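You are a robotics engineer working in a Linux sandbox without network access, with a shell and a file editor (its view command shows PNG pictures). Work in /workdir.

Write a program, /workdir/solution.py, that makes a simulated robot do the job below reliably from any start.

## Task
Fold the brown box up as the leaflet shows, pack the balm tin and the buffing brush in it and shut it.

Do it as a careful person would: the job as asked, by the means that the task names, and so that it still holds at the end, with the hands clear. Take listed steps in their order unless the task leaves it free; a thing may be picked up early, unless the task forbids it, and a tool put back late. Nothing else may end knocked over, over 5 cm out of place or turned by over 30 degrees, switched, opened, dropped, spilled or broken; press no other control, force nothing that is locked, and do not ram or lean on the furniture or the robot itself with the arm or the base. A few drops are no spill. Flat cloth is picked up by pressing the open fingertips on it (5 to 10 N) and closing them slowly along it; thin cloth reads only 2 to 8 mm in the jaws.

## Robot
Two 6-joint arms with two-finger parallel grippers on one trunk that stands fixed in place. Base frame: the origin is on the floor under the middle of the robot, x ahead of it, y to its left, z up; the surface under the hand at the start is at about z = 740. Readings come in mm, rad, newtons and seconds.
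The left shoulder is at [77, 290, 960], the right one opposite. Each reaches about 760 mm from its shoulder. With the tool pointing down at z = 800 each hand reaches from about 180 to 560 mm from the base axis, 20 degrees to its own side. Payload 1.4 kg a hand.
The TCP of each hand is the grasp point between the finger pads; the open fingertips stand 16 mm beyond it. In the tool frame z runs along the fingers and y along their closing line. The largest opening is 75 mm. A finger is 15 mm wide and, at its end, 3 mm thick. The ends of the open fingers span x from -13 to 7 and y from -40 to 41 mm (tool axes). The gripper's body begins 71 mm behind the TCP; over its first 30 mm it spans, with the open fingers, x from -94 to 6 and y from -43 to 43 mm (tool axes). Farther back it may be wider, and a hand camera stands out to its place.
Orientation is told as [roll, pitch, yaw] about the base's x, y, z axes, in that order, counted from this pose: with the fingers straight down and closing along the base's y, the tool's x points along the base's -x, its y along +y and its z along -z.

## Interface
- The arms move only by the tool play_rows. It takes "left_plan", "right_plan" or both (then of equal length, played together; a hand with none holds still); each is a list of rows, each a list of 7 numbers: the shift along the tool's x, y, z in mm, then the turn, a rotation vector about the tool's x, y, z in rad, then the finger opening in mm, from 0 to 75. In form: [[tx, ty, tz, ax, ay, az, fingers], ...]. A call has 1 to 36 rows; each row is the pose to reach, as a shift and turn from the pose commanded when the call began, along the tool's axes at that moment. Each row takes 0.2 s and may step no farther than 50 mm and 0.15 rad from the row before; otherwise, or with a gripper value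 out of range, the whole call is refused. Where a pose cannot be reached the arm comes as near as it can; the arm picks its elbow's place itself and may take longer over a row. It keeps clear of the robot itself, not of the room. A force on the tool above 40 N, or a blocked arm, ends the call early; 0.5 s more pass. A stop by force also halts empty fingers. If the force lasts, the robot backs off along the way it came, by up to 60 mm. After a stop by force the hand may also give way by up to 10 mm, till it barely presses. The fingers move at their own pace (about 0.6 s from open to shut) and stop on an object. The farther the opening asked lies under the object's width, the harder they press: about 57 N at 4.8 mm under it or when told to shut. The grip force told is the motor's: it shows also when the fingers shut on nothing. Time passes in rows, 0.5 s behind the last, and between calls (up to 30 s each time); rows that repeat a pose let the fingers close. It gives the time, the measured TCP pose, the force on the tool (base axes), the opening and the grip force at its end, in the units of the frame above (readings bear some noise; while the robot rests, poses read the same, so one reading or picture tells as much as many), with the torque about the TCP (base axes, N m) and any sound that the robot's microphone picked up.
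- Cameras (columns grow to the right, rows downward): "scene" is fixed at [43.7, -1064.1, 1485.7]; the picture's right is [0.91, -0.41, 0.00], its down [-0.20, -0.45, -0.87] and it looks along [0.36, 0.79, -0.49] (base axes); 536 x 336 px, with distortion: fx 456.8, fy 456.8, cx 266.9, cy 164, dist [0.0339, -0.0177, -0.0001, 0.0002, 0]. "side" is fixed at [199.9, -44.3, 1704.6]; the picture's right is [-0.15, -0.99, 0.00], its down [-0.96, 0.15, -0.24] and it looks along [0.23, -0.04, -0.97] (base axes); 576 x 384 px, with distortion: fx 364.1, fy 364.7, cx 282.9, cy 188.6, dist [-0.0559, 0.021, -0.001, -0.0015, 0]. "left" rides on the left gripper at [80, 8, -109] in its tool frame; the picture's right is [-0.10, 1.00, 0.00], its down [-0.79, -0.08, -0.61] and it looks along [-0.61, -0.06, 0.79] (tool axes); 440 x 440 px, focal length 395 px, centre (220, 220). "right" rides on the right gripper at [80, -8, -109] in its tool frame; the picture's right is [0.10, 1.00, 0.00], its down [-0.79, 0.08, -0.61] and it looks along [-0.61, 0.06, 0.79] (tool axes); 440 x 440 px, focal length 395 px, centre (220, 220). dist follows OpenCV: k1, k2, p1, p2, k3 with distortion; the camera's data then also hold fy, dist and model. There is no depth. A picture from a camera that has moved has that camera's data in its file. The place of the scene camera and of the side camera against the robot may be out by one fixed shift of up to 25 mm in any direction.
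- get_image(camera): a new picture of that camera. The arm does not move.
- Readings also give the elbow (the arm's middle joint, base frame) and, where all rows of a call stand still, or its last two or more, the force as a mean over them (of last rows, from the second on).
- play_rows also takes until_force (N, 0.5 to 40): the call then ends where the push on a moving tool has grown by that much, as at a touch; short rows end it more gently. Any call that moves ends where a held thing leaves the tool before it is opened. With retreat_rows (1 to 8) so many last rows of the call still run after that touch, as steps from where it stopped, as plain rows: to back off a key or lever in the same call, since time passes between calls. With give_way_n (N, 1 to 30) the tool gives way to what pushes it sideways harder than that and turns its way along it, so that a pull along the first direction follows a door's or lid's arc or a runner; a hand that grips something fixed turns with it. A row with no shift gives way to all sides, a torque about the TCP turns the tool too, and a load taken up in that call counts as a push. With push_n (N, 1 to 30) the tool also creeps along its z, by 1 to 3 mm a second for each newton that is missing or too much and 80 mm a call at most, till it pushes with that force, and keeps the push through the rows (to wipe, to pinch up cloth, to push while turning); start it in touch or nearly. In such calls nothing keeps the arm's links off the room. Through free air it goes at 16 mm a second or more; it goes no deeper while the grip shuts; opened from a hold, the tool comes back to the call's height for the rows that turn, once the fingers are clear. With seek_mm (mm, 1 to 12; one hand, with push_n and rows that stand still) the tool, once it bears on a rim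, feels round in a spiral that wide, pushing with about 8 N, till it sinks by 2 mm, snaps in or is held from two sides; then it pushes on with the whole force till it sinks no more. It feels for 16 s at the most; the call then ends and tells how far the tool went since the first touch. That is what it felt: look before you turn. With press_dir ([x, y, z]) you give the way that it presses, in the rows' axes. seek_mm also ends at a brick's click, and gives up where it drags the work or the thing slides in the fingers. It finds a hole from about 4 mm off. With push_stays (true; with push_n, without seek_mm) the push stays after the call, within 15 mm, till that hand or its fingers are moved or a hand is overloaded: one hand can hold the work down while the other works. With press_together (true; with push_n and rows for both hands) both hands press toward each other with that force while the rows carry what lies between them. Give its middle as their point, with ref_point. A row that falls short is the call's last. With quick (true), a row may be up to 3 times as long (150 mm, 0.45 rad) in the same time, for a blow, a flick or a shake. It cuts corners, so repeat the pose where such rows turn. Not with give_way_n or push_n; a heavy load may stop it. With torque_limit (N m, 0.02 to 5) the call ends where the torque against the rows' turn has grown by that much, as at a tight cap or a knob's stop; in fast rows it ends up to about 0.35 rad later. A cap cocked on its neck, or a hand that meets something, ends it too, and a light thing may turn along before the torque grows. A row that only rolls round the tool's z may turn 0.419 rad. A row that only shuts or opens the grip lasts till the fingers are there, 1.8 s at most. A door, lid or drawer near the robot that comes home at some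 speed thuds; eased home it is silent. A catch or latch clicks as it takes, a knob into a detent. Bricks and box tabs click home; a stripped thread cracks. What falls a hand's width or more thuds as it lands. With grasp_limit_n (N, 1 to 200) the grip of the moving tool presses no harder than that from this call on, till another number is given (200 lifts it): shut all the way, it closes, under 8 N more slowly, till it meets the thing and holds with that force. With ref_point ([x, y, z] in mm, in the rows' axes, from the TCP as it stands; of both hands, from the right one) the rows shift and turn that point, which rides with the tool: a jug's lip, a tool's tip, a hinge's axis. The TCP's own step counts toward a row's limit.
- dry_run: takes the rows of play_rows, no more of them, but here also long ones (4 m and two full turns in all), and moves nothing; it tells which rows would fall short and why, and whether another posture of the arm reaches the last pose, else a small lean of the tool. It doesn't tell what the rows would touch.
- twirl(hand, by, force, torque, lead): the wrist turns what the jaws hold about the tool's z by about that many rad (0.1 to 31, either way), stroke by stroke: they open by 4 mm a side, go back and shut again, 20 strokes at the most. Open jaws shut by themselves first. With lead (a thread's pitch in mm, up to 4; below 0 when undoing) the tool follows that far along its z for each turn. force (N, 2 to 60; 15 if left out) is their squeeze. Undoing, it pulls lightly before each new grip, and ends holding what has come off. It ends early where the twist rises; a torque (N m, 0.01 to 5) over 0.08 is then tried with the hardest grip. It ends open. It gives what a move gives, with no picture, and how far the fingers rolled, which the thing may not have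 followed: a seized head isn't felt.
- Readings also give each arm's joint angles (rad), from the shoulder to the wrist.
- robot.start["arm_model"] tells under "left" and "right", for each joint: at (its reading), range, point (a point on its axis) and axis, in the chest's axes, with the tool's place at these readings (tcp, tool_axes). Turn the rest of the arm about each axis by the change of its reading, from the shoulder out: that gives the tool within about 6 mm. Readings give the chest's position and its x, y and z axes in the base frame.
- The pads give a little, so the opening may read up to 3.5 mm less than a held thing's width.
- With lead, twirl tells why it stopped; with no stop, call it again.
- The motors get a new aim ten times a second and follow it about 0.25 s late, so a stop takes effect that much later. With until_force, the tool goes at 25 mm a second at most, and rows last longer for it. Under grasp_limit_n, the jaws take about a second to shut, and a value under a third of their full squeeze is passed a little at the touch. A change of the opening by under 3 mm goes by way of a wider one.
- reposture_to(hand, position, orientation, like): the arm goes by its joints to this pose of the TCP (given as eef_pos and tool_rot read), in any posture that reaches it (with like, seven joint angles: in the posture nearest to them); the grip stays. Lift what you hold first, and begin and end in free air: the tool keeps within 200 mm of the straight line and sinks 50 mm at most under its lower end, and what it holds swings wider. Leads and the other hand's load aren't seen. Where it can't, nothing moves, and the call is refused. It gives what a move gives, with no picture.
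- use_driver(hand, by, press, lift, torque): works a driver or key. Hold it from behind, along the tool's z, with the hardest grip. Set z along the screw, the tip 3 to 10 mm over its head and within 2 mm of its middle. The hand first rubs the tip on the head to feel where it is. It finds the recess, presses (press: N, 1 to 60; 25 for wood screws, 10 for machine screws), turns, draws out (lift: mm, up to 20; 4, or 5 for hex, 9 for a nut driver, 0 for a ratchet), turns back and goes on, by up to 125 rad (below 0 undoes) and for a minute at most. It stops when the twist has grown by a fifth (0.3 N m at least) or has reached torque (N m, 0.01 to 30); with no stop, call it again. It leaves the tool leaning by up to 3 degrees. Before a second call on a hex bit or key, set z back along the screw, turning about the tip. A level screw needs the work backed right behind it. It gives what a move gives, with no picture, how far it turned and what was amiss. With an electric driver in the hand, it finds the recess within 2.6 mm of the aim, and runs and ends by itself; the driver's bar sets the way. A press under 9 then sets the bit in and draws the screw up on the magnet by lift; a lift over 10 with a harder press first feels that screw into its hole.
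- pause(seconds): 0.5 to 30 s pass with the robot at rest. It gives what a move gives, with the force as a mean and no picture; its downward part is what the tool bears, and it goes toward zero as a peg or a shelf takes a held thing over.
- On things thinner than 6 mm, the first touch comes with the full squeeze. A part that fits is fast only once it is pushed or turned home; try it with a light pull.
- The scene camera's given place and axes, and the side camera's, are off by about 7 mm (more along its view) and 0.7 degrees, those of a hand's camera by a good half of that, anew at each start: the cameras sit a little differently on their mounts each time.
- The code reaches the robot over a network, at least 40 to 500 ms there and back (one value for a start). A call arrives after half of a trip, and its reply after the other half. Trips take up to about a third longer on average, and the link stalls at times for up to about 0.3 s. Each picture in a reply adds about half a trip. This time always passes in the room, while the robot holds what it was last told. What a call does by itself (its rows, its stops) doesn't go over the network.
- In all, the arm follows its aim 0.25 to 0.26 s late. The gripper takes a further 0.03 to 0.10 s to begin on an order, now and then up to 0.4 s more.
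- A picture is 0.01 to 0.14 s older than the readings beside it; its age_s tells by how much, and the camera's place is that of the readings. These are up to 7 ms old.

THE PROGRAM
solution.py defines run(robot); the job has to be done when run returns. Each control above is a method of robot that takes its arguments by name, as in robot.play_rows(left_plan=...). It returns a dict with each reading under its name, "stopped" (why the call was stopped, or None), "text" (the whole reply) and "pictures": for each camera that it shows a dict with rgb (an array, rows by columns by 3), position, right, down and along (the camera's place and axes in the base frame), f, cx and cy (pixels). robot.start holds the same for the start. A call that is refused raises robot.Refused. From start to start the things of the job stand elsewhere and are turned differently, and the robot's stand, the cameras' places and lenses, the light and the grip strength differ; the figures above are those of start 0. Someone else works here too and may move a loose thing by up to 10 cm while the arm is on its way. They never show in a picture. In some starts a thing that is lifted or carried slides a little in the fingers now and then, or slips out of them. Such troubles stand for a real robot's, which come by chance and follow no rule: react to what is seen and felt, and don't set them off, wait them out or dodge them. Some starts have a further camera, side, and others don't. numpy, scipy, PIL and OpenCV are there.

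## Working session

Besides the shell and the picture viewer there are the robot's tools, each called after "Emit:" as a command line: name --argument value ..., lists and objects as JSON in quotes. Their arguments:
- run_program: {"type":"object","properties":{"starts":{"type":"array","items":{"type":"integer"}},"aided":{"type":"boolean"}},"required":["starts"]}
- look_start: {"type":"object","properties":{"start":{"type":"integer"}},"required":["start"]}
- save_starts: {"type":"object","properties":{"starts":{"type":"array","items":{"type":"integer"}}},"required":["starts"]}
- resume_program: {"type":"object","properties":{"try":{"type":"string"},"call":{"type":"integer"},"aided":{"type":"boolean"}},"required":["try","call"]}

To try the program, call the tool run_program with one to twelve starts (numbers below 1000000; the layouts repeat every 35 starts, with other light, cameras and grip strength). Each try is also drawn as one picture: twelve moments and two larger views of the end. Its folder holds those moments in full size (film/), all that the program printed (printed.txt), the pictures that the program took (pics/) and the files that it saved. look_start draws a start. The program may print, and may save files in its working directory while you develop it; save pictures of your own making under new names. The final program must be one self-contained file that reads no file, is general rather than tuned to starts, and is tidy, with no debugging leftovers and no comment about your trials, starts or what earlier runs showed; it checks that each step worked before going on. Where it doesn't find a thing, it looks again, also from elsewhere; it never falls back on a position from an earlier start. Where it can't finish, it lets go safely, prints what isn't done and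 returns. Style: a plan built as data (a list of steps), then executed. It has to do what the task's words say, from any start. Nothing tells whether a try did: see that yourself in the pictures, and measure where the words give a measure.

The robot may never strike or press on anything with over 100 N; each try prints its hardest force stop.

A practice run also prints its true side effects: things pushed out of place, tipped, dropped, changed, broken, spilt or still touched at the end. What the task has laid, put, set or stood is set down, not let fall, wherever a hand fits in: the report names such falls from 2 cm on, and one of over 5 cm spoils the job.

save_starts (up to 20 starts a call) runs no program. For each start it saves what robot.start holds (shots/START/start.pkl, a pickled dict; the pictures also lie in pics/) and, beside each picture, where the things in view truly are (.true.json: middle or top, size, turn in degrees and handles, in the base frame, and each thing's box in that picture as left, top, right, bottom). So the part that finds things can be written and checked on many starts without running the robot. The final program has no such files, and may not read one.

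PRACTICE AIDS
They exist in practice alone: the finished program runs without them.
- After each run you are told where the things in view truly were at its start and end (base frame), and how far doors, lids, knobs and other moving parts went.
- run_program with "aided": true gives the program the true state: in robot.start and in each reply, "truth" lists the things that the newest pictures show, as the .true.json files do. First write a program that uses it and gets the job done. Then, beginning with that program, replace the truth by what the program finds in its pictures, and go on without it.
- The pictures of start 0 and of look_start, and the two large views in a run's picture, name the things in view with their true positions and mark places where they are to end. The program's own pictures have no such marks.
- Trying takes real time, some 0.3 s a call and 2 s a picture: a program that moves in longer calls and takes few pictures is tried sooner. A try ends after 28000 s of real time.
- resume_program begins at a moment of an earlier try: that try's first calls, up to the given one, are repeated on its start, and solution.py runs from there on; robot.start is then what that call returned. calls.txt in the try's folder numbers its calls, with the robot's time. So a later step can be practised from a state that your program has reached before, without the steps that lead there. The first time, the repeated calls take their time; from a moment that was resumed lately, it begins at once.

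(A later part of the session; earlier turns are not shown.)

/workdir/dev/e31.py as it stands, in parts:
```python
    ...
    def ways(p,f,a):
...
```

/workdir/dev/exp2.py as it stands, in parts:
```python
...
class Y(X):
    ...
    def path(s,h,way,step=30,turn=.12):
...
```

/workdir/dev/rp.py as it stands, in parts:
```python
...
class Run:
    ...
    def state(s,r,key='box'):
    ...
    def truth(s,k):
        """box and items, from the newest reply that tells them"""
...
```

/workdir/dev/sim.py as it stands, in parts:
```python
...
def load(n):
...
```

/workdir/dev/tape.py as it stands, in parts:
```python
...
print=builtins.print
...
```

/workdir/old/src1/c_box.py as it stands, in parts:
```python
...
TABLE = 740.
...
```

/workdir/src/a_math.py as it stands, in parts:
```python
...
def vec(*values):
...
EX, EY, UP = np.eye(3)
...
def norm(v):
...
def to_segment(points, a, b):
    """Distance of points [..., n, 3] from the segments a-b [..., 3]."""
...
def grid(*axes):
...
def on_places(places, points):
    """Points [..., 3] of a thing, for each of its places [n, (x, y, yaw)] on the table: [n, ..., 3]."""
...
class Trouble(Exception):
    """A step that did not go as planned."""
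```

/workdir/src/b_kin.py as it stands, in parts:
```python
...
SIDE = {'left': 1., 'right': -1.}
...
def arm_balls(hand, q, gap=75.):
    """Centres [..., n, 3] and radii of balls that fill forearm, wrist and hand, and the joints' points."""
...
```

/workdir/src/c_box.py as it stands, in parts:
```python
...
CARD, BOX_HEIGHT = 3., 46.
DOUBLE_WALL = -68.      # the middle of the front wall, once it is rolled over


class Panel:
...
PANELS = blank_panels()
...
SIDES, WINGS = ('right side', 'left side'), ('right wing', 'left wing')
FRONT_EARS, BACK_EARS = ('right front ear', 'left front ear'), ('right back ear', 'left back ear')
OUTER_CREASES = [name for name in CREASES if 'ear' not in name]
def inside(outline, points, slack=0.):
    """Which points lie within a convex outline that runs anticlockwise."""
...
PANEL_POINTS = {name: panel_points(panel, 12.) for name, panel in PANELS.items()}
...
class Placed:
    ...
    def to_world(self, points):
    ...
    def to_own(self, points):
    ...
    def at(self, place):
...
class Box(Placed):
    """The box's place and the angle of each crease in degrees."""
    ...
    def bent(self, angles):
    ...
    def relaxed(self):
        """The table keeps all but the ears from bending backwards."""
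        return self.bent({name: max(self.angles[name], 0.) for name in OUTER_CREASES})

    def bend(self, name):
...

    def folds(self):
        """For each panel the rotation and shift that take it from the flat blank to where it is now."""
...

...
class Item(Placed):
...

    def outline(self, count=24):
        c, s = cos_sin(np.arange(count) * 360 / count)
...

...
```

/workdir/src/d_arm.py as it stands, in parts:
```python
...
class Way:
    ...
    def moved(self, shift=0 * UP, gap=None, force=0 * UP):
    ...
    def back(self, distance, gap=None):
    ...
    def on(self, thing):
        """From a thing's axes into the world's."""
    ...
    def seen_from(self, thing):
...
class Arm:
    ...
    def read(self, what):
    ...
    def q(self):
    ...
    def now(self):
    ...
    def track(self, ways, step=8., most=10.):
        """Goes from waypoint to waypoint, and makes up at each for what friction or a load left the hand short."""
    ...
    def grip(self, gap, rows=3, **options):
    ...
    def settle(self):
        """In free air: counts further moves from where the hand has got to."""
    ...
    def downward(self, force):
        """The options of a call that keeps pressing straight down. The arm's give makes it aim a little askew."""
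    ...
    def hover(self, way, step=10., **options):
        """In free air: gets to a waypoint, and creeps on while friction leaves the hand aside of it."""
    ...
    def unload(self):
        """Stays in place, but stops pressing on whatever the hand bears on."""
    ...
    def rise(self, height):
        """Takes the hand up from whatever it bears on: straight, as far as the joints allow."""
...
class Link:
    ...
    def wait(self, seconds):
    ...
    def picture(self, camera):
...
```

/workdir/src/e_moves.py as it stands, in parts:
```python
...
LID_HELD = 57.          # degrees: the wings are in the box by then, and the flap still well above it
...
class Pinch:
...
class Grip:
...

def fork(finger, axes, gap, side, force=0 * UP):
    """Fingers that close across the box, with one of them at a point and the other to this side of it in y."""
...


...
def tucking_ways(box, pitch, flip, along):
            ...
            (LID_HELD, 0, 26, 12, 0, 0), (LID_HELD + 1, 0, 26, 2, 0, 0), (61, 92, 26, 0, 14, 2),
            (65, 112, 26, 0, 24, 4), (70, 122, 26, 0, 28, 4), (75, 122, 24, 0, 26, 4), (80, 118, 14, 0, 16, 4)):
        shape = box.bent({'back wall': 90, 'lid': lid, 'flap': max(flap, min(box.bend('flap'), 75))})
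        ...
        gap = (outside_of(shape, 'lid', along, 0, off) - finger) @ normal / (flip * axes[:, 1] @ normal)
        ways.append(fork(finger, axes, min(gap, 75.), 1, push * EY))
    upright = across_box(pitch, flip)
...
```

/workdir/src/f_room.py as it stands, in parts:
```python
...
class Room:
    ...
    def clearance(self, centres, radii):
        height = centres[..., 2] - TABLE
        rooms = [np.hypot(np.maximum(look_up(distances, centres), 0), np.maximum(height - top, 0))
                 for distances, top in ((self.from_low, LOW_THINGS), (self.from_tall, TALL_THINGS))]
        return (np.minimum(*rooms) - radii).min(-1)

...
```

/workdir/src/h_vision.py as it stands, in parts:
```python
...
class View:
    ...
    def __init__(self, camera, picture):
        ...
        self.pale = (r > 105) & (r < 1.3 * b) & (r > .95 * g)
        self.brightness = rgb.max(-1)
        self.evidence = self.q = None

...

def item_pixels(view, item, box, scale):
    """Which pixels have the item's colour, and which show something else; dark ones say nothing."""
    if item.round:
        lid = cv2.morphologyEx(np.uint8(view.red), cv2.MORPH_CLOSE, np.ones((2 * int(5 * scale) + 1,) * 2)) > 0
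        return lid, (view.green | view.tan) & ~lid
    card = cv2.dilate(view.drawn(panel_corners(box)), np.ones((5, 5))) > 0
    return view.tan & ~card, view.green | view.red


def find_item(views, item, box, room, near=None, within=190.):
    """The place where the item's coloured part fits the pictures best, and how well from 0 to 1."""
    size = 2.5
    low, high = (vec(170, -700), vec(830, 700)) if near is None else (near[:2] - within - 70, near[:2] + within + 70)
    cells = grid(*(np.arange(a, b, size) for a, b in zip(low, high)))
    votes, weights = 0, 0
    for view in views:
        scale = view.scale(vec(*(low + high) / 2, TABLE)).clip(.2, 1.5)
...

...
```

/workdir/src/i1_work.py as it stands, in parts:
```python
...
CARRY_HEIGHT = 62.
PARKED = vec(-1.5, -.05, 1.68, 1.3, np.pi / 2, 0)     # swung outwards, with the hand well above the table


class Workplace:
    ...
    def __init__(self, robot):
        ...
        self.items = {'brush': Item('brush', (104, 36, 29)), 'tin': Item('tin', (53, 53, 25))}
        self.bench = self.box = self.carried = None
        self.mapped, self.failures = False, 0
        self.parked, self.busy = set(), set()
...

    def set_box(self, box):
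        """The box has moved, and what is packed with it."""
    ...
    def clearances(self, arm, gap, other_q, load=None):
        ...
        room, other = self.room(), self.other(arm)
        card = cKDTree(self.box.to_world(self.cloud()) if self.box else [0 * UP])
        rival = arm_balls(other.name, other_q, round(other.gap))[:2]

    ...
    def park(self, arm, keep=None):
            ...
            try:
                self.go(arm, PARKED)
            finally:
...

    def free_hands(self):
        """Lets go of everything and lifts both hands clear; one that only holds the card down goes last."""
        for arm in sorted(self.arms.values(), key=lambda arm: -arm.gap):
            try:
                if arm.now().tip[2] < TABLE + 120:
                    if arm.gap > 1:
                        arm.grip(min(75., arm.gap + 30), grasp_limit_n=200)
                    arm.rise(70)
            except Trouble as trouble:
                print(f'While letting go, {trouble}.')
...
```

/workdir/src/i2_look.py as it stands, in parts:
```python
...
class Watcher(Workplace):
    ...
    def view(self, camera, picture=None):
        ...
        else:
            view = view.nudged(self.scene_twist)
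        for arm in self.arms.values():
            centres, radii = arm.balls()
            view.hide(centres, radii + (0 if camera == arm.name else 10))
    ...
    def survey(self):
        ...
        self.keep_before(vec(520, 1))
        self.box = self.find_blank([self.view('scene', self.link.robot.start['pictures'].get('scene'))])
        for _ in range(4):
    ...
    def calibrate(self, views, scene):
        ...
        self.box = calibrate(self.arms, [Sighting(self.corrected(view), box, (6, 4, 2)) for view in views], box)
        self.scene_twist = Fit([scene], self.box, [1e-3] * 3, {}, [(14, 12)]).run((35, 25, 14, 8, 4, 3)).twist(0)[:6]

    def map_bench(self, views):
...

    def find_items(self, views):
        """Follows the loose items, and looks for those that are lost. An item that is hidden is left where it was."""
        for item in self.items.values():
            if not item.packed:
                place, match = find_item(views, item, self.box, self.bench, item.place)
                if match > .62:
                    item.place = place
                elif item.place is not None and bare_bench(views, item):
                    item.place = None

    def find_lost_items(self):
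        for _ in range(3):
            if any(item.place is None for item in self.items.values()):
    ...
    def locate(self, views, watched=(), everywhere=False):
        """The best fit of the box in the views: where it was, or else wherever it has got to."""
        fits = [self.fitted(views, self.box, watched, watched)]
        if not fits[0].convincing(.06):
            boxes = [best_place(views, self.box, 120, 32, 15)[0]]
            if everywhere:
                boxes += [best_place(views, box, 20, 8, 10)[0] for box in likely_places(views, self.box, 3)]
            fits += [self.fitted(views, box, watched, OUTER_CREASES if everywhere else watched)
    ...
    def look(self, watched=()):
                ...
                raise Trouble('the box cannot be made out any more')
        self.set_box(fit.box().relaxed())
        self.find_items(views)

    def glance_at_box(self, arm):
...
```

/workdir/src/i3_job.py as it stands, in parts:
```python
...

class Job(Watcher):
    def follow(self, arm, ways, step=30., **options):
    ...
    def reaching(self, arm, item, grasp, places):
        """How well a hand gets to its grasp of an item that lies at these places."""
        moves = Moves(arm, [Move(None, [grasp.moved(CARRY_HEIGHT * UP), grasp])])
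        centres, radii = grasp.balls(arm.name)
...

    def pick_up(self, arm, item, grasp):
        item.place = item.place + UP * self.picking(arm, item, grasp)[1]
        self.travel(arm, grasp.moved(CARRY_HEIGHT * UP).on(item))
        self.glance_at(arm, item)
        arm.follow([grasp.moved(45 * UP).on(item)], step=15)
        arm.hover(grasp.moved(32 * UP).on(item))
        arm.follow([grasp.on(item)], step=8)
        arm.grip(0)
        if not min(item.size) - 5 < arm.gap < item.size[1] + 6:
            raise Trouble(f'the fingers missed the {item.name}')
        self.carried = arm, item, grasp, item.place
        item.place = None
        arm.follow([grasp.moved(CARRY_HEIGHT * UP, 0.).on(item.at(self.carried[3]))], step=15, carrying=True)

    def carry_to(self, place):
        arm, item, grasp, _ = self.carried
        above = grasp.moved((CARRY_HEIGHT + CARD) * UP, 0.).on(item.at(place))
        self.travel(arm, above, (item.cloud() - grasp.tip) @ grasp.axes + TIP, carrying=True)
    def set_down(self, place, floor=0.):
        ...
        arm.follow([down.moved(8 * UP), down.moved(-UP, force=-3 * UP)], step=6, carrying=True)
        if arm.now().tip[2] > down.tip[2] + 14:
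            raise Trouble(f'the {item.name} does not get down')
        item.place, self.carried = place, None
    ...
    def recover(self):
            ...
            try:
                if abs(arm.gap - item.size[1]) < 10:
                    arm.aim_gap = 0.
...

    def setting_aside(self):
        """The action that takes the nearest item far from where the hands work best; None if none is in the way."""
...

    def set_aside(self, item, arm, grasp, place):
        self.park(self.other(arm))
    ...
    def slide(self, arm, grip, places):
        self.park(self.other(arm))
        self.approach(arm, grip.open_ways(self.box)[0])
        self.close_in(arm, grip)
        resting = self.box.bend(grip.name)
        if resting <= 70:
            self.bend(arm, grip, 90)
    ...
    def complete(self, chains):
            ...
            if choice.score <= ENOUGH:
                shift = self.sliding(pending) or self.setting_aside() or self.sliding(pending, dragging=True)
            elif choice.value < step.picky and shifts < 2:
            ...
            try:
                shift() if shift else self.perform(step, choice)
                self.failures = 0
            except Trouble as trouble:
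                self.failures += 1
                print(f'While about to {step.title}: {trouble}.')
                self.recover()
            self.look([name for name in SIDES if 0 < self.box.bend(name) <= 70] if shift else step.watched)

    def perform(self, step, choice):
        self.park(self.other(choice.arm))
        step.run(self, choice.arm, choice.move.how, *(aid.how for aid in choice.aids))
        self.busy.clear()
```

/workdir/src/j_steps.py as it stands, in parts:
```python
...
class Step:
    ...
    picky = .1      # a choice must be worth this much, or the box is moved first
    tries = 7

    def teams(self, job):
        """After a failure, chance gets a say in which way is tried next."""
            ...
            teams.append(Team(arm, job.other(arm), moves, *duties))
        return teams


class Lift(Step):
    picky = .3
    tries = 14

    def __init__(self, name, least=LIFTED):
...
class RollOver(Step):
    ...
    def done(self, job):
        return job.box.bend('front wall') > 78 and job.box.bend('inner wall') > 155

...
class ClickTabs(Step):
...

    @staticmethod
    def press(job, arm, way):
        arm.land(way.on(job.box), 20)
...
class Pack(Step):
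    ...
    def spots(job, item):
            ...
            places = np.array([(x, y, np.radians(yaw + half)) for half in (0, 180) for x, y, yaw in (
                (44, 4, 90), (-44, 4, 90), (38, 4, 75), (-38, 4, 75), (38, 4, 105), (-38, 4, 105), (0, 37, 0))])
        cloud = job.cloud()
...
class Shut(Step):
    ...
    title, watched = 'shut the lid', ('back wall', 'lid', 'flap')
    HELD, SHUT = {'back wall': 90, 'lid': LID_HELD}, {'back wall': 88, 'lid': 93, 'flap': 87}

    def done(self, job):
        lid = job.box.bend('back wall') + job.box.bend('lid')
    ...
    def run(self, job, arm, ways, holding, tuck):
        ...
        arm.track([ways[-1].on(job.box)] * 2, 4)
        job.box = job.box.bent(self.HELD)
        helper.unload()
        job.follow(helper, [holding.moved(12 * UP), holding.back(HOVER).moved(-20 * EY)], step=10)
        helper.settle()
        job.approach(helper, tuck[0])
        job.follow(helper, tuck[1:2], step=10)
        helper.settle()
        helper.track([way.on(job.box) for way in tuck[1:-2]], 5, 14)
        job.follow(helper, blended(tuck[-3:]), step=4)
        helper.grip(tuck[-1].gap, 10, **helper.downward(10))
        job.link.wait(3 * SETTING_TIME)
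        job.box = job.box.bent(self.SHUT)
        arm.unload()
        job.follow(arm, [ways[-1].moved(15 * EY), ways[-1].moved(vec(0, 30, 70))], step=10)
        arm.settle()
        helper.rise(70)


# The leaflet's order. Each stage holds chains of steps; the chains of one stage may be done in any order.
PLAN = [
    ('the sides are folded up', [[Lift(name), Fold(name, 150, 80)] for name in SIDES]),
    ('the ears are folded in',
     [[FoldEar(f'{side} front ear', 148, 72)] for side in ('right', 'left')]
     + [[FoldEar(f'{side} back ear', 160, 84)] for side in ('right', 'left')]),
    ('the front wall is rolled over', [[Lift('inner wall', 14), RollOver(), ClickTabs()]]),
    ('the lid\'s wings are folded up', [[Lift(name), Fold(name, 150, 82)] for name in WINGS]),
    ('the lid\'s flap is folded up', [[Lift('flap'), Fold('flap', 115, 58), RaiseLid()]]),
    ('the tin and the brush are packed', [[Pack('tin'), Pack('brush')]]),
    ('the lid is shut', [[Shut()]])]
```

```bash
cd /workdir; cat dev/sim.py dev/rp.py dev/tape.py tools/res.py; ls tries 2>/dev/null | tail -20; ls
```

```text
"""kinematic dry run of the plan: perfect arms, the box does what the steps expect"""
import sys,pickle,glob
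exec(''.join(open(f).read() for f in sorted(glob.glob('/workdir/src/*.py'))+['/workdir/dev/x.py']))
import builtins
LAY=pickle.load(open('/workdir/dev/layouts.pkl','rb')); ROOMS=pickle.load(open('/workdir/dev/rooms.pkl','rb'))
class Fake:
    class Refused(Exception): pass
    def __init__(s,n):
        s.start=pickle.load(open(f'/workdir/shots/{n}/start.pkl','rb')); s.r=dict(s.start); s.r['stopped']=None; s.r['text']=''; s.n=0; s.job=None
    def pause(s,seconds): s.n+=1; s.r['time']+=seconds; return s.r
    def play_rows(s,**k):
        s.n+=1
        for h in SIDE:
            if h+'_plan' in k:
                P=np.array(k[h+'_plan']); p=np.array(s.r[h+'_eef_pos']); R=Rotation.from_euler('xyz',s.r[h+'_tool_rot']).as_matrix()@HAND_DOWN
                pp=p+P[:,:3]@R.T; RR=R@turn(P[:,3:6]); q=solve(h,pp,RR)
                if joint_room(q).min()<-.02: print('   ROW OUT OF RANGE',h,joint_room(q).min().round(2))
                s.r[h+'_joint angles']=np.insert(q[-1],2,0); s.r[h+'_eef_pos']=pp[-1]; s.r[h+'_tool_rot']=Rotation.from_matrix(RR[-1]@HAND_DOWN.T).as_euler('xyz'); g=P[-1,6]; old=s.r[h+'_finger_gap']
                s.r[h+'_finger_gap']=g if g>0 else 62 if k.get('grasp_limit_n') in(12,18) else s.packing or 2.; s.r['time']+=.2*len(P)+.6
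        return s.r
class S(Job):
    def look(s,watched=()):
        s.link.robot.packing=False
        if 'inner wall' in watched and len(watched)==3: s.link.clicks+=2
        print(f'  look t{s.link.reply["time"]:.0f} c{time.process_time()-s.t0:.0f}',show(s.box))
    def glance(s,arm): pass
    def glance_at(s,arm,item): s.link.robot.packing=item.size[1]
    def see_packed(s,*a): pass
    def glance_at_box(s,arm): pass
    def recover(s): raise SystemError([l for l in _LOG if l.startswith('While')][-1])
def sim(n,stages=range(9),angles=None):
    f=Fake(n); f.packing=False; j=S(f); xe,yl,c,yaw,tin,br,by=LAY[n]; j.t0=time.process_time()
    j.bench=Room(*ROOMS[n]); j.mapped=True; j.box=Box((*c[:2],np.radians(yaw)),angles); j.items['tin'].place=vec(*tin[:2],0); j.items['brush'].place=vec(*br[:2],np.radians(by))
    _LOG.clear(); ok='ok'
    if stages:
        for a in j.arms.values(): j.park(a)
    try:
        for k,(title,chains) in enumerate(PLAN):
            if k in stages: j.complete(chains)
    except (Trouble,SystemError) as e: ok=str(e); pickle.dump((j.box.place,j.box.angles,{k:(i.place,i.packed) for k,i in j.items.items()}),open(f'/tmp/fail{n}.pkl','wb'))
    return j,ok
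def load(n):
    j,_=sim(n,()); p,a,it=pickle.load(open(f'/tmp/fail{n}.pkl','rb')); j.box=Box(p,a)
    for k,(pl,pk) in it.items(): j.items[k].place,j.items[k].packed=pl,pk
    return j
def plot(j,extra=None):
    im=np.zeros((400,500,3),np.uint8); P=lambda p:(int(250-p[1]*.4),int(390-p[0]*.4)); r=j.room()
    for m,c in((r.top,(60,90,40)),(r.low,(0,0,160)),(r.tall,(200,200,200))):
        for p in CELLS[m]: cv2.circle(im,P(p),2,c,-1)
    for p in j.box.to_world(j.box.cloud()): cv2.circle(im,P(p),1,(90,170,220),-1)
    for h in SIDE: cv2.circle(im,P(shoulder(h)),12,(255,255,255),1); cv2.circle(im,P(shoulder(h)),192,(90,90,90),1)
    for p in extra if extra is not None else (): cv2.circle(im,P(p),1,(255,255,0),-1)
    return im
if __name__=='__main__':
    for n in map(int,[a for a in sys.argv[1:] if a!='-v']):
        j,ok=sim(n); open(f'/tmp/sim{n}.txt','w').write('\n'.join(_LOG))
        if '-v' in sys.argv: builtins.print('\n'.join(_LOG))
        builtins.print(n,ok,'slides',sum(l.startswith('slide') for l in _LOG),'asides',sum(l.startswith('set the') for l in _LOG),show(j.box)[:18],'calls',j.link.robot.n,'cpu',round(time.process_time()-j.t0),flush=True)
import sys,glob,json,os
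exec(''.join(open(f).read() for f in sorted(glob.glob('/workdir/src/*.py'))+['/workdir/dev/x.py']))
print=builtins.print
from PIL import Image
sys.path.insert(0,'/workdir/tools'); from mont import mont
def pic(path):
    d=json.load(open(path[:-4]+'.json')); d['rgb']=np.array(Image.open(path).convert('RGB')); return d
class Run:
    class Refused(Exception): pass
    def __init__(s,run):
        s.dir=glob.glob(f'/workdir/runs/{run}')[0]; S=s.S=pickle.load(open(s.dir+'/store.pkl','rb'))
        s.files=[f for f in sorted(glob.glob(s.dir+'/pics/*.png'),key=lambda f:int(os.path.basename(f).split('_')[0])) if '/000_' not in f]
        s.shots=S['shots']; s.start=dict(S['start']); s.start['pictures']={c:pic(f'{s.dir}/pics/000_{c}.png') for c in('left','right','scene')}
        j=s.j=Job(s); s.records=S['records']; s.off=S['off']
        if S['room']:
            for h,a in j.arms.items(): a.cal=S['cal'][h]
            j.scene_twist=S['twist']; j.bench=Room(*S['room']); j.mapped=True
    def view(s,k):
        cam,_,reply,truth=s.shots[k]; s.j.link.reply=reply; return s.j.view(cam,pic(s.files[k]))
    def rgb(s,k): return cv2.imread(s.files[k])
    def state(s,r,key='box'):
        s.j.box=Box(*r[key][1:])
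        for n,(_,p,k) in r['items'].items(): s.j.items[n].place,s.j.items[n].packed=p,k
    def truth(s,k):
        """box and items, from the newest reply that tells them"""
        n=s.shots[k][1]; e=[e for e in s.S['tape'] if e['n']<=n and e['box']]; c,yaw,tilt,ang=e[-1]['box'] if e else ((0,0,0),0,0,{}); it={}
        for T in [s.start.get('truth')]+[x[3] for x in s.shots[:k+1]]:
            for t in T or ():
                for nm,key in ITEMS.items():
                    if t['name']==key: it[nm]=vec(*t['centre'][:2],np.radians(t['yaw']))+s.off
        return Box(vec(*c[:2],np.radians(yaw))+s.off,ang),it
    def solo(s):
        """numbers of the shots that belong to no record"""
        used={k for r in s.records for k in range(r['first'],r['last'])}
        return [k for k in range(s.records[0]['first'],len(s.shots)) if k not in used]
def draw(im,v,pts,c=(0,255,255),closed=True): cv2.polylines(im,[np.int32(v.project(pts)*16)],closed,c,1,cv2.LINE_AA,4); return im
def wire(im,v,box,c=(0,255,255)):
    f=box.folds()
    for n,p in PANELS.items(): draw(im,v,box.to_world(p.outline@f[n][0].T+f[n][1]),c)
    return im
"""tape.py try from to [creases...]: the calls of a run in the box's true axes"""
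import sys,glob
exec(''.join(open(f).read() for f in sorted(glob.glob('/workdir/src/*.py'))+['/workdir/dev/x.py']))
print=builtins.print
def rows(t):
    S=pickle.load(open(glob.glob(f'/workdir/runs/{t}*')[0]+'/store.pkl','rb')); out=[]
    for e in S['tape']:
        c,yaw,tilt,ang=e['box'] or ((0,0,0),0,0,{}); b=Box(vec(*c[:2],np.radians(yaw))+S['off'],ang); e['B']=b; e['tilt']=tilt; e['z']=c[2]
        for h in SIDE:
            r=e['r']; q=np.array(r[h+'_joint angles'])[[0,1,3,4,5,6]]; q2=solve(h,np.array(r[h+'_eef_pos']),Rotation.from_euler('xyz',r[h+'_tool_rot']).as_matrix()@HAND_DOWN); q=q2 if np.isfinite(q2).all() else q
            p,R=true_pose(h,S['cal'][h],q); e[h]=(b.to_own(p+R@TIP),b.axes.T@R,np.array(r[h+'_contact_force'])@b.axes,r[h+'_finger_gap'],q)
            if h+'_plan' in e['a']:
                e['hand']=h
                if 'aim' in e: e['lag']=((np.array(r[h+'_eef_pos'])+Rotation.from_euler('xyz',r[h+'_tool_rot']).as_matrix()@HAND_DOWN@TIP)-(e['aim'][0]+e['aim'][1]@TIP))@b.axes
    return S
I=lambda v:','.join(str(int(round(x))) for x in v)
def dump(S,a,z,names,skip=('swing',)):
    h='right'; P=None; L=None
    for e in S['tape']:
        h=e.get('hand',h)
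        if a<=e['n']<=z and e['who'][0] not in skip:
            b=e['B']; tip,R,F,g,q=e[h]; mv=''
            if P is not None and (norm(P.to_own(b.origin))>1.5 or abs(wrap(b.place[2]-P.place[2]))>.02): mv=f' box{I(P.to_own(b.origin)[:2])},{np.degrees(wrap(b.place[2]-P.place[2])):.0f}'
            if mv or P is None: P=b
            if L!=e['log'] and L is not None: print(*[l[:90] for l in S['log'][L:e['log']] if not l.startswith(' ')],sep='|')
            L=e['log']
            print(e['n'],h[0].upper(),e['who'][0][:6],I(tip),'F'+I(F),f'g{g:.0f}',('lag'+I(e['lag'])) if 'lag' in e else '','a'+I([b.angles[n] for n in names])+mv,f'tilt{e["tilt"]}' if e['tilt'] else '','STOP' if e['r']['stopped'] else '','click' if 'click' in e['r']['text'] else '')
def crease_names(a): return [n for k in a for n in ORDER if ''.join(w[0] for w in n.split())==k]
if __name__=='__main__': dump(rows(sys.argv[1]),int(sys.argv[2]),int(sys.argv[3]),crease_names(sys.argv[4:]))
"""res.py try:call ... -> dev/resume.py with the states (the call must be the last of a look)"""
import sys,pickle,zlib,base64
out=[]
for a in sys.argv[1:]:
    t,c=a.split(':'); c=int(c); S=pickle.load(open(f'/workdir/runs/{t}/store.pkl','rb'))
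    lines=open(f'/workdir/runs/{t}/calls.txt').read().split('\n'); time=float(lines[c-1].split()[1]); base=len([l for l in lines if l])-max([s[1] for s in S['shots']]+[e['n'] for e in S.get('tape',[])])
    R=[r for r in S['records'] if r['call']+base<c and r['kind']=='look']; r=R[-1]; i=S['records'].index(r) if 0 else [k for k,x in enumerate(S['records']) if x is r][0]
    nxt=S['records'][min(i+1,len(S['records'])-1)]
    items,parked,clicks=r['after'][2:] if 'after' in r else (nxt['items'],r['parked'],0)
    D={k:S[k] for k in('cal','mount','twist','off','room')}; D.update(tag=a,box=r['got'],items=items,parked=set(),clicks=clicks)
    out.append(f'RESUME[{time}]={base64.b64encode(zlib.compress(pickle.dumps(D),9))!r}\n'); print(a,time,base,r['call'])
open('/workdir/dev/resume.py','w').write(''.join(out))
dev
old
pics
runs
shots
solution.py
src
start0
tools
v
```

```bash
cd /workdir; cp -r src old/src_086; cat > /tmp/e1.py <<'EOF'
import sys; sys.path.insert(0,'/workdir/tools'); from ed import *
sub('src/f_room.py','''        height = centres[..., 2] - TABLE
        rooms = [np.hypot(np.maximum(look_up(distances, centres), 0), np.maximum(height - top, 0))
                 for distances, top in ((self.from_low, LOW_THINGS), (self.from_tall, TALL_THINGS))]
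        return''','''        rooms = []
        for distances, top in (self.from_low, LOW_THINGS), (self.from_tall, TALL_THINGS):
            aside, above = look_up(distances, centres), centres[..., 2] - TABLE - top
            rooms.append(np.hypot(np.maximum(aside, 0), np.maximum(above, 0)) + np.minimum(np.maximum(aside, above), 0))
        return''')
sub('src/i1_work.py','''PARKED = vec(-1.5, -.05, 1.68, 1.3, np.pi / 2, 0)     # swung outwards, with the hand well above the table

''','''

def parking(hand, camera):
    """A posture swung outwards, with the hand well above the table, that hides little of the table from a camera."""
    cells = grid(np.arange(220, 700, 30.), np.arange(-500, 501, 30.), [TABLE]).reshape(-1, 3)

    def hidden(q):
        centres, radii, points = arm_balls(hand, q)
        centres, radii = np.vstack([centres, np.linspace(points[1], points[2], 6)]), np.r_[radii, [45] * 6]
        return (to_segment(centres, cells, camera) < radii + 10).any(1).mean()

    return min((vec(swing, -.05, 1.68, 1.3, np.pi / 2, 0) for swing in (-1.5, -1.75, -2.)),
               key=lambda q: hidden(q) - .06 * q[0])

''')
sub('src/i1_work.py','''        self.bench = self.box = self.carried = None
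''','''        self.first_picture = robot.start['pictures'].get('scene') or self.link.picture('scene')
        self.parking = {name: parking(name, vec(*self.first_picture['position'])) for name in SIDE}
        self.bench = self.box = self.carried = None
        self.guesses = []       # further shapes that the box may have taken since it was last seen
''')
sub('src/i1_work.py','self.go(arm, PARKED)','self.go(arm, self.parking[arm.name])')
sub('src/i1_work.py','''        card = cKDTree(self.box.to_world(self.cloud()) if self.box else [0 * UP])
''','''        card = cKDTree(self.box.to_world(self.all_shapes()) if self.box else [0 * UP])
''')
sub('src/i1_work.py','''    def set_box(self, box):''','''    def all_shapes(self):
        return np.vstack([self.cloud()] + [self.box.bent(angles).cloud() for angles in self.guesses])

    def set_box(self, box):''')
sub('src/i1_work.py','''        for arm in sorted(self.arms.values(), key=lambda arm: -arm.gap):
            try:
                if arm.now().tip[2] < TABLE + 120:
                    if arm.gap > 1:
                        arm.grip(min(75., arm.gap + 30), grasp_limit_n=200)
                    arm.rise(70)
''','''        top = TABLE + (self.all_shapes()[:, 2].max() + 30 if self.guesses else 0)
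        for arm in sorted(self.arms.values(), key=lambda arm: -arm.gap):
            height = arm.now().tip[2]
            try:
                if height < max(TABLE + 120, top) and arm.name not in self.parked:
                    if arm.gap > 1:
                        arm.grip(min(75., arm.gap + 30), grasp_limit_n=200)
                    arm.rise(max(70, top - height))
''')
sub('src/i2_look.py',"self.view('scene', self.link.robot.start['pictures'].get('scene'))","self.view('scene', self.first_picture)")
sub('src/i2_look.py','''        else:
            view = view.nudged(self.scene_twist)
''','''        elif self.scene_twist is None:
            view.seen[:] = 0
        else:
            view = view.nudged(self.scene_twist)
''')
sub('src/i2_look.py','''        self.scene_twist = Fit([scene], self.box, [1e-3] * 3, {}, [(14, 12)]).run((35, 25, 14, 8, 4, 3)).twist(0)[:6]
''','''        fit = Fit([scene], self.box, [1e-3] * 3, {}, [(14, 12)]).run((35, 25, 14, 8, 4, 3))
        self.scene_twist = fit.twist(0)[:6] if fit.convincing(.15) and fit.merit() > 70 else None
''')
sub('src/c_box.py','''        """The table keeps all but the ears from bending backwards."""
        return self.bent({name: max(self.angles[name], 0.) for name in OUTER_CREASES})
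''','''        """The table keeps all but the ears from bending backwards, and a wall that isn't locked springs open."""
        most = {'wall top': 48., 'inner wall': 68.} if self.angles['front wall'] < LOCKED else {}
        return self.bent({name: np.clip(self.angles[name], 0., most.get(name)) for name in OUTER_CREASES})
''')
sub('src/c_box.py','''once it is rolled over
''','''once it is rolled over
LOCKED = 78.            # degrees: only its tabs keep the front wall this upright
''')
sub('src/j_steps.py',"job.box.bend('front wall') > 78 and","job.box.bend('front wall') > LOCKED and")
# pick up
between('src/i3_job.py','    def pick_up(','    def carry_to(','''    def pick_up(self, arm, item, grasp):
        askew = UP * self.picking(arm, item, grasp)[1]
        self.travel(arm, outlook(grasp).on(item.at(item.place + askew)))
        self.glance_at(arm, item)
        target = item.at(item.place + askew)
        if self.reaching(arm, item, grasp, target.place[None])[0] < -.1:
            raise Trouble(f'the {item.name} has moved')
        arm.follow([grasp.moved(45 * UP).on(target)], step=15)
        arm.hover(grasp.moved(32 * UP).on(target))
        arm.follow([grasp.on(target)], step=8)
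        arm.grip(0)
        if not item.held_by(arm.gap):
            raise Trouble(f'the fingers missed the {item.name}')
        self.carried, item.place = (arm, item, grasp, target.place), None
        arm.follow([grasp.moved(CARRY_HEIGHT * UP, 0.).on(target)], step=15, carrying=True)

''')
sub('src/i3_job.py',"Move(None, [grasp.moved(CARRY_HEIGHT * UP), grasp])","Move(None, [outlook(grasp), grasp.moved(CARRY_HEIGHT * UP), grasp])")
sub('src/i3_job.py','''        if arm.now().tip[2] > down.tip[2] + 14:
''','''        if not item.held_by(arm.gap):
            raise Trouble(f'the {item.name} has slipped out of the fingers')
        if arm.now().tip[2] > down.tip[2] + 14:
''')
sub('src/i3_job.py',"if abs(arm.gap - item.size[1]) < 10:","if item.held_by(arm.gap):")
sub('src/c_box.py','''    def outline(self, count=24):''','''    def held_by(self, gap):
        return min(self.size) - 5 < gap < self.size[1] + 6

    def outline(self, count=24):''')
sub('src/e_moves.py','''def fork(''','''def outlook(grasp):
    """From here the hand's camera sees what the fingers are to grasp."""
    return grasp.back(60).moved(25 * UP)


def fork(''')
between('src/i3_job.py','    def setting_aside(','    def set_aside(','''    def work_place(self):
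        """Where the hands work best, as far as the table has room there."""
        depth = self.bench.on_top(CELLS)
        roomy = CELLS[depth >= min(150, depth.max())]
        return roomy[np.argmin(norm(roomy - (400, 0)))]

    def free_places(self, item):
        places = grid(np.arange(200, 760, 30), np.arange(-540, 541, 30), np.radians(np.arange(0, 360, 30))).reshape(-1, 3)
        room, rims = self.room(without=item), on_places(places, item.outline())
        card = cKDTree(self.box.to_world(self.box.cloud())[:, :2])
        return places[(room.on_top(rims).min(1) > 25) & (room.clearance(rims, 0) > 30)
                      & (card.query(rims[..., :2])[0].min(1) > 45)]

    def moving(self, item, places, merits):
        """The action that takes an item to the best of these places that a hand can; None if there is none."""
        options = []
        for arm, (grasp, tilt) in itertools.product(self.arms.values(), grasps(item)) if len(places) else ():
            score = self.picking(arm, item, grasp)[0]
            if score > ENOUGH / 2:
                scores = self.reaching(arm, item, grasp, places)
                values = np.where(scores > ENOUGH, merits + .2 * np.minimum(scores, score) - .002 * tilt, -np.inf)
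                options += [(values.max(), arm, grasp, places[np.argmax(values)])] * int(np.isfinite(values.max()))
        if not options:
            return None
        return functools.partial(self.set_aside, item, *max(options, key=lambda option: option[0])[1:])

    def setting_aside(self):
        """The action that takes the nearest item far from where the hands work best; None if none is in the way."""
        middle = self.work_place()
        for item in sorted(self.loose_items(), key=lambda item: norm(item.place[:2] - middle)):
            places = self.free_places(item)
            places = places[norm(places[:, :2] - middle) > norm(item.place[:2] - middle) + 60]
            action = self.moving(item, places, np.minimum(norm(places[:, :2] - middle), 380) / 400)
            if action:
                return action
        return None

    def handiness(self, item, places):
        """How well either hand can take an item at these places from above."""
        turns = np.radians(np.arange(0, 360, 60) if item.round else [0])
        return np.max([self.reaching(arm, item, grasp, places + spin * UP) for spin in turns
                       for arm in self.arms.values() for grasp, tilt in grasps(item) if tilt <= 15], 0)

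    def fetching(self, item):
        """The action that brings an item near, if only a leaning hand gets to it."""
        if self.handiness(item, item.place[None])[0] > ENOUGH:
            return None
        places = self.free_places(item)
        return self.moving(item, places, self.handiness(item, places) - norm(places[:, :2] - self.work_place()) / 600)

''')
sub('src/i3_job.py',"shift = self.sliding(pending) or self.setting_aside() or self.sliding(pending, dragging=True)",
"""shift = (step.preparation(self) or self.sliding(pending) or self.setting_aside()
                         or self.sliding(pending, dragging=True))""")
sub('src/j_steps.py','''        return teams

''','''        return teams

    def preparation(self, job):
        """An action that may help where the hands can't do the step as things lie."""
        return None

''')
sub('src/j_steps.py','''    @staticmethod
    def spots(job, item):''','''    def preparation(self, job):
        return job.fetching(job.items[self.name])

    @staticmethod
    def spots(job, item):''')
sub('src/j_steps.py',"(44, 4, 90), (-44, 4, 90), (38, 4, 75), (-38, 4, 75), (38, 4, 105), (-38, 4, 105), (0, 37, 0))","(44, 6, 90), (-44, 6, 90), (38, 6, 75), (-38, 6, 75), (38, 6, 105), (-38, 6, 105), (0, 37, 0))")
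# sides and wings
sub('src/i3_job.py','''        self.approach(arm, grip.open_ways(self.box)[0])
        self.close_in(arm, grip)
        resting = self.box.bend(grip.name)
''','''        self.box = self.box.bent({grip.name: min(self.box.bend(grip.name), UPRIGHT)})
        self.approach(arm, grip.open_ways(self.box)[0])
        self.close_in(arm, grip)
        resting = self.box.bend(grip.name)
''')
sub('src/i3_job.py','''class Job(Watcher):''','''UPRIGHT = 86.       # degrees: a side that is gripped any more upright is pushed into the way of the lid's wings


class Job(Watcher):''')
sub('src/j_steps.py',"Fold(name, 150, 82)] for name in WINGS","Fold(name, 156, 84)] for name in WINGS")
EOF
python3 /tmp/e1.py; export OMP_NUM_THREADS=1 OPENBLAS_NUM_THREADS=1; python3 - <<'EOF'
import sys; sys.argv=['x']; exec(open('/workdir/dev/tape.py').read().split("if __name__")[0])
import glob
for d in sorted(glob.glob('/workdir/runs/086*')):
    S=pickle.load(open(d+'/store.pkl','rb')); 
    o=[]
    for r in S['records']:
        if r['kind']=='look' and r.get('true'):
            a=r['true'][2]
            if a['front wall']>80: o.append('%d:%.0f/%.0f'%(r['call'],a['right side'],a['left side']))
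    last=[r for r in S['records'] if r['kind']=='look' and r.get('true') and r['true'][2]['back wall']<60 and r['true'][2]['right wing']>70]
    print(d[-7:],' '.join(o[:1]+[b for a,b in zip(o,o[1:]) if a.split(':')[1]!=b.split(':')[1]]), [round(last[-1]['true'][2][k]) for k in WINGS+BACK_EARS+('flap',)] if last else '')
EOF
```

```text
start35 763:89/89 845:89/91 877:89/93 895:89/89 918:89/93 930:89/89 979:89/91 998:89/89 [88, 88, 90, 94, 66]
start36 437:89/89 497:90/89 513:89/89 615:90/89 659:92/89 666:92/91 683:92/89 696:91/89 733:91/90 [88, 88, 88, 94, 65]
start37 343:89/89 392:89/90 441:90/90 456:89/90 469:89/91 533:89/92 555:89/93 563:89/91 571:89/94 579:89/91 [87, 86, 88, 93, 66]
start39 381:88/88 394:89/89 407:89/90 421:91/90 437:89/90 467:92/90 616:92/92 636:92/90 664:91/90 678:91/92 717:92/90 [89, 88, 93, 94, 86]
start41 526:89/89 594:91/89 610:89/89 699:89/90 723:89/91 742:89/90 811:89/89 [86, 87, 88, 93, 65]
start44 476:89/89 507:88/89 520:89/89 551:90/89 581:89/89 638:89/91 660:89/92 684:89/93 706:89/91 725:89/90 739:89/91 797:89/90 833:88/90 [89, 88, 88, 94, 71]
start46 468:88/88 482:89/89 558:89/92 754:89/93 [88, 88, 93, 87, 65]
start50 386:89/89 400:89/90 427:89/89 444:91/89 459:89/89 578:89/91 600:89/89 [88, 89, 89, 93, 65]
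start55 622:89/89 664:90/89 679:89/89 768:89/90 840:91/90 864:91/91 885:91/90 918:91/89 956:90/89 972:91/89 1009:92/90 [88, 88, 89, 88, 65]
start61 492:89/89 651:89/91 703:90/91 742:91/91 755:89/92 [88, 80, 94, 94, 88]
start65  
start67  
```

```bash
cd /workdir; export OMP_NUM_THREADS=1 OPENBLAS_NUM_THREADS=1; python3 - <<'EOF'
import sys; sys.argv=['x']; exec(open('/workdir/dev/tape.py').read().split("if __name__")[0])
import glob
for n in (35,39,44,46,61):
    S=pickle.load(open(f'runs/086_start{n}/store.pkl','rb')); old=None; o=[]
    for e in S['tape']:
        if not e['box']: continue
        a=e['box'][3]
        if a.get('front wall',0)<80 or a.get('inner wall',0)<85: continue
        cur=np.array([a['right side'],a['left side']])
        if old is not None and abs(cur-old).max()>1.2:
            o.append(f"{e['n']} {'/'.join(e['who'][:2])} [{[l for l in S['log'][:e['log']] if not l.startswith((' ','While'))][-1][:22]}] {cur[0]:.0f}/{cur[1]:.0f}"); old=cur
        if old is None: old=cur
    print(n,'; '.join(o)[:1100])
EOF
```

```text
35 634 grip/run [roll front wall over L] 88/88; 702 track/run [roll front wall over L] 86/87; 704 track/run [roll front wall over L] 87/87; 715 grip/press [roll front wall over L] 88/88; 747 track/run [roll front wall over L] 86/87; 750 run/run [roll front wall over L] 88/88; 826 close_in/slide [slide right left side ] 89/89
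39 405 slide/run [slide right left side ] 89/90; 477 close_in/slide [slide right right side] 91/90; 675 close_in/slide [slide right left side ] 91/92; 711 grip/run [shut lid L 1.0/0.8] 90/90
44 419 track/run [roll front wall over R] 84/84; 421 track/run [roll front wall over R] 86/86; 423 run/run [roll front wall over R] 87/87; 473 grip/run [roll front wall over R] 89/89; 635 slide/run [slide right left side ] 89/91
46 556 slide/run [slide right left side ] 89/92
61 476 track/run [roll front wall over L] 82/83; 477 track/run [roll front wall over L] 84/84; 479 run/run [roll front wall over L] 87/87; 488 grip/press [roll front wall over L] 88/88; 649 slide/run [slide left left side t] 89/90; 752 close_in/slide [slide left left side t] 89/92
```

```bash
cd /workdir; cat > /tmp/e2.py <<'EOF'
import sys; sys.path.insert(0,'/workdir/tools'); from ed import *
sub('src/e_moves.py','''(65, 112, 26, 0, 24, 4), (70, 122, 26, 0, 28, 4), (75, 122, 24, 0, 26, 4), (80, 118, 14, 0, 16, 4)):''',
'''(65, 112, 26, 0, 24, 4), (70, 122, 26, 0, 28, 4), (75, 121, 24, 0, 26, 4), (80, 114, 17, 0, 20, 4),
            (83, 106, 13, 0, 14, 4), (83, 106, 13, 0, 14, 4)):''')
sub('src/e_moves.py',"min(gap, 75.), 1, push * EY))","min(gap, 75.), 1, push * EY - 3 * UP * (lid > 72)))")
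between('src/j_steps.py','''        job.box = job.box.bent(self.HELD)''','''# The leaflet's order''','''        job.box = job.box.bent(self.HELD)
        blocked = arm.now().seen_from(job.box).tip[1] > ways[-1].tip[1] + 7
        helper.unload()
        job.follow(helper, [holding.moved(12 * UP), holding.back(HOVER).moved(-20 * EY)], step=10)
        helper.settle()
        if not blocked and any(self.tuck_in(job, helper, tuck) for _ in range(3)):
            job.link.wait(3 * SETTING_TIME)
            job.box = job.box.bent(self.SHUT)
        arm.unload()
        job.follow(arm, [ways[-1].moved(15 * EY), ways[-1].moved(vec(0, 30, 70))], step=10)
        arm.settle()
        if job.box.bend('lid') == LID_HELD:
            raise Trouble('a wing does not go in' if blocked else 'the flap does not go in')

    @staticmethod
    def tuck_in(job, arm, ways):
        """Tells whether the lid has come down on the walls; if so, the hand stays on it."""
        job.approach(arm, ways[0])
        job.follow(arm, ways[1:2], step=10)
        arm.settle()
        arm.track([way.on(job.box) for way in ways[1:-2]], 5, 14)
        job.follow(arm, blended(ways[-3:]), step=4)
        arm.grip(ways[-1].gap, 10, **arm.downward(10))
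        if arm.now().tip[2] < TABLE + ways[-1].tip[2] + 6:
            return True
        arm.rise(110)
        return False


''')
sub('src/j_steps.py',''''lid': 93, 'flap': 87}
''',''''lid': 93, 'flap': 87}
    outcomes = [{'back wall': back, 'lid': lid, 'flap': 75} for back in (45, 65, 85) for lid in (20, 42, 64, 84)]
''')
sub('src/j_steps.py','''    tries = 7
''','''    tries = 7
    outcomes = ()   # shapes that the box may spring into, far from the one that it is meant to take
''')
between('src/i3_job.py','''            try:
                shift() if shift''',None,'''            try:
                shift() if shift else self.perform(step, choice)
                self.failures = 0
            except Trouble as trouble:
                self.failures += 1
                print(f'While about to {step.title}: {trouble}.')
                self.recover()
            self.take_stock([name for name in SIDES if 0 < self.box.bend(name) <= 70] if shift else step.watched)

    def perform(self, step, choice):
        self.park(self.other(choice.arm))
        try:
            step.run(self, choice.arm, choice.move.how, *(aid.how for aid in choice.aids))
        finally:
            self.guesses = step.outcomes
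        if self.guesses:
            self.free_hands()
        self.busy.clear()

    def take_stock(self, watched):
        """Looks at the result of an action; with the hands higher up, if they can't get anywhere from where they are."""
        for height in (120, 200):
            try:
                return self.look(watched)
            except Trouble as trouble:
                print(f'While looking, {trouble}.')
                self.free_hands(height)
        self.look(watched)

''')
between('src/i1_work.py','    def free_hands(',None,'''    def free_hands(self, height=0.):
        """Lets go of everything and lifts both hands clear; one that only holds the card down goes last."""
        if self.guesses:
            height = max(height, self.all_shapes()[:, 2].max() + 30)
        for arm in sorted(self.arms.values(), key=lambda arm: -arm.gap):
            now = arm.now().tip[2] - TABLE
            try:
                if now < max(120, height) and arm.name not in self.parked:
                    if arm.gap > 1:
                        arm.grip(min(75., arm.gap + 30), grasp_limit_n=200)
                    arm.rise(max(70, height - now))
            except Trouble as trouble:
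                print(f'While letting go, {trouble}.')
        self.busy.clear()

''')
sub('src/i1_work.py',"self.guesses = []  ","self.guesses = ()  ")
sub('src/i2_look.py','''        fits = [self.fitted(views, self.box, watched, watched)]
        if not fits[0].convincing(.06):
            boxes = [best_place(views, self.box, 120, 32, 15)[0]]
''','''        fits = [self.fitted(views, self.box, watched, watched)]
        if not fits[0].convincing(.06):
            boxes = [best_place(views, self.box.bent(angles), 30, 8, 10)[0] for angles in self.guesses]
            boxes = sorted(boxes, key=lambda box: -covered(views, box))[:4] + [best_place(views, self.box, 120, 32, 15)[0]]
''')
sub('src/i2_look.py','''        self.set_box(fit.box().relaxed())
''','''        self.set_box(fit.box().relaxed())
        self.guesses = ()
''')
# items on the card
sub('src/h_vision.py','''        self.brightness =''','''        self.redness = 1.08 * np.log(r) - np.log(g)     # wood has more of it than card, in light and in shade
        self.brightness =''')
between('src/h_vision.py','def item_pixels(','def find_item(','''def item_pixels(view, item, box, scale):
    """Which pixels have the item's colour, and which show something else. Dark ones say nothing, nor does card
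    that stands higher than the item."""
    folds = box.folds()
    panels = [points @ folds[name][0].T + folds[name][1] for name, points in PANEL_POINTS.items()]
    high = view.drawn(box.to_world(points[points[:, 2] > 20]) for points in panels if points[:, 2].max() > 25)
    card, high = (cv2.dilate(mask, np.ones((5, 5))) > 0 for mask in (view.drawn(panel_corners(box)), high))
    if item.round:
        own = cv2.morphologyEx(np.uint8(view.red), cv2.MORPH_CLOSE, np.ones((2 * int(5 * scale) + 1,) * 2)) > 0
        return own, (view.green | view.tan & ~high) & ~own
    on_card = view.tan & card
    redder = view.redness - (np.median(view.redness[on_card]) if on_card.sum() > 500 else np.inf)
    return view.tan & ~card | on_card & (redder > .07), view.green | view.red | on_card & ~high & (redder < .03)


''')
between('src/i2_look.py','    def find_items(','    def find_lost_items(','''    def find_items(self, views):
        """Follows the loose items, and looks for those that are lost. An item that is hidden is left where it was."""
        for item in self.items.values():
            if not item.packed:
                place, match = find_item(views, item, self.box, self.bench, item.place)
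                if match > .62:
                    item.place = place
                    item.packed = self.box.holds(item)
                elif item.place is not None and bare_bench(views, item):
                    item.place = None

''')
sub('src/c_box.py','''    def folds(self):''','''    def holds(self, item):
        within = inside(PANELS['base'].outline, self.to_own(item.to_world(item.outline()))).all()
        return within and self.angles['front wall'] > LOCKED

    def folds(self):''')
EOF
python3 /tmp/e2.py; export OMP_NUM_THREADS=1 OPENBLAS_NUM_THREADS=1; cat > /tmp/t1.py <<'EOF'
exec(open('/workdir/dev/rp.py').read())
for n in sys.argv[1:]:
    R=Run('086_start'+n); j=R.j; out={'tin':[], 'brush':[]}; worst=[]
    looks=[r for r in R.records if r['kind']=='look']
    for i,r in enumerate(looks):
        box,it=R.truth(r['last']-1); box=Box(*r['got'][1:])
        ins=[nm for nm in it if box.holds(j.items[nm].at(it[nm]))]
        if not ins and i%5: continue
        R.state(r,'got'); views=[R.view(k) for k in range(r['first'],r['last'])]
        for nm in it:
            if nm=='tin' and not ins: continue
            p,m=find_item(views,j.items[nm],box,j.bench,it[nm]+vec(40,30,0))
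            e=norm(p[:2]-it[nm][:2]); out[nm].append(f"{'*' if nm in ins else ''}{'S' if box.bend('lid')>30 else ''}{m:.2f}/{e:.0f}")
    print(n,'tin',*out['tin'],'\n   brush',*out['brush'])
EOF
(python3 /tmp/t1.py 35 36 41 44 > /tmp/o1 2>&1 &  python3 /tmp/t1.py 39 46 55 61 >/tmp/o2 2>&1; wait); cat /tmp/o1 /tmp/o2
```

```text
35 tin *0.24/148 *0.27/159 *0.81/5 *0.46/2 *S0.26/102 
   brush 0.58/6 0.22/155 0.26/46 0.88/29 0.83/18 0.88/29 0.87/21 0.60/36 0.88/24 0.81/24 0.23/49 0.70/8 *0.86/6 *0.75/2 *S0.26/81
36 tin *0.96/4 *0.85/6 *0.43/2 *0.94/4 *S0.23/132 
   brush 0.93/6 0.27/222 0.20/63 0.20/177 0.20/191 0.19/137 0.21/69 0.20/58 0.19/168 *0.90/8 *0.89/4 *S0.31/157
41 tin *0.60/8 *0.58/5 *0.73/2 *S0.25/187 *S0.26/148 
   brush 0.89/2 0.88/2 0.68/6 0.33/157 0.37/38 0.34/157 0.71/16 0.79/4 0.79/6 0.33/157 *0.72/4 *0.83/4 *S0.27/60 *S0.28/129
44 tin *0.91/5 *0.86/6 *0.86/4 *S0.45/4 *S0.97/3 *S0.95/3 *S0.22/128 
   brush 0.88/2 0.83/2 0.90/2 0.86/5 0.89/6 0.90/2 0.90/2 0.90/2 *0.79/2 *0.74/2 *S0.31/57 *S0.33/142 *S0.43/4 *S0.28/110
39 tin *0.87/4 *0.82/4 *0.90/9 *0.72/7 
   brush 0.76/4 0.78/4 0.49/10 0.49/200 0.42/203 0.42/203 0.20/91 0.76/4 0.76/4 *0.79/11 *0.78/5
46 tin *0.96/2 *0.84/2 *0.76/4 *S0.24/127 
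   brush 0.93/0 0.93/0 0.83/2 0.47/11 0.70/6 0.46/177 0.42/153 0.26/160 0.41/12 *0.87/2 *0.94/2 *S0.27/55
55 tin *0.81/6 *0.90/2 *0.90/2 *S0.76/0 *S0.97/4 *S0.24/86 
   brush 0.92/2 0.92/2 0.92/2 0.93/2 0.92/2 0.92/2 0.92/2 0.92/2 0.93/2 0.92/2 *0.84/5 *0.92/2 *S0.56/38 *S0.76/23 *S0.26/127
61 tin *0.95/2 *0.92/0 *0.58/4 
   brush 0.87/0 0.70/5 0.88/2 0.72/5 0.46/164 0.87/0 0.87/2 0.94/0 0.46/164 *0.95/2 *0.83/2
```

```bash
cd /workdir; export OMP_NUM_THREADS=1 OPENBLAS_NUM_THREADS=1; sed -i 's/        s.link.robot.packing=False$/        s.link.robot.packing=False; s.guesses=()/' dev/sim.py; (python3 dev/sim.py 18 25 15 > /tmp/o1 2>&1 &  python3 dev/sim.py 29 33 0 >/tmp/o2 2>&1; wait); cat /tmp/o1 /tmp/o2; for n in 18 29; do grep -v look /tmp/sim$n.txt | tail -8; done
```

```text
18 there is no place on the table from which to fold the right side slides 0 asides 2 [ 383. -266.] 152  calls 42 cpu 19
25 While about to roll the front wall over: there is no free way for the right hand. slides 4 asides 0 [ 425. -114.] -147 calls 169 cpu 41
15 there is no place on the table from which to pack the brush slides 9 asides 2 [ 442. -219.] -174 calls 328 cpu 66
29 there is no place on the table from which to fold the right side slides 1 asides 1 [ 417. -240.] -7 2 calls 28 cpu 14
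33 While about to roll the front wall over: there is no free way for the right hand. slides 4 asides 0 [ 362. -184.] 159  calls 170 cpu 40
0 ok slides 8 asides 0 [414.  72.] -178 8 calls 337 cpu 75
lift right side R 1.0/1.0
lift left side R 1.0/0.8
set the brush right [382.  25.] to [ 470. -510.]
set the tin right [263.  -5.] to [ 560. -540.]
set the tin right [440.  83.] to [ 410. -540.]
slide right press to [ 438. -243.] -7 goal [ 438. -243.] -7 cost 1060 of 1361
lift right side R 1.0/1.0
```

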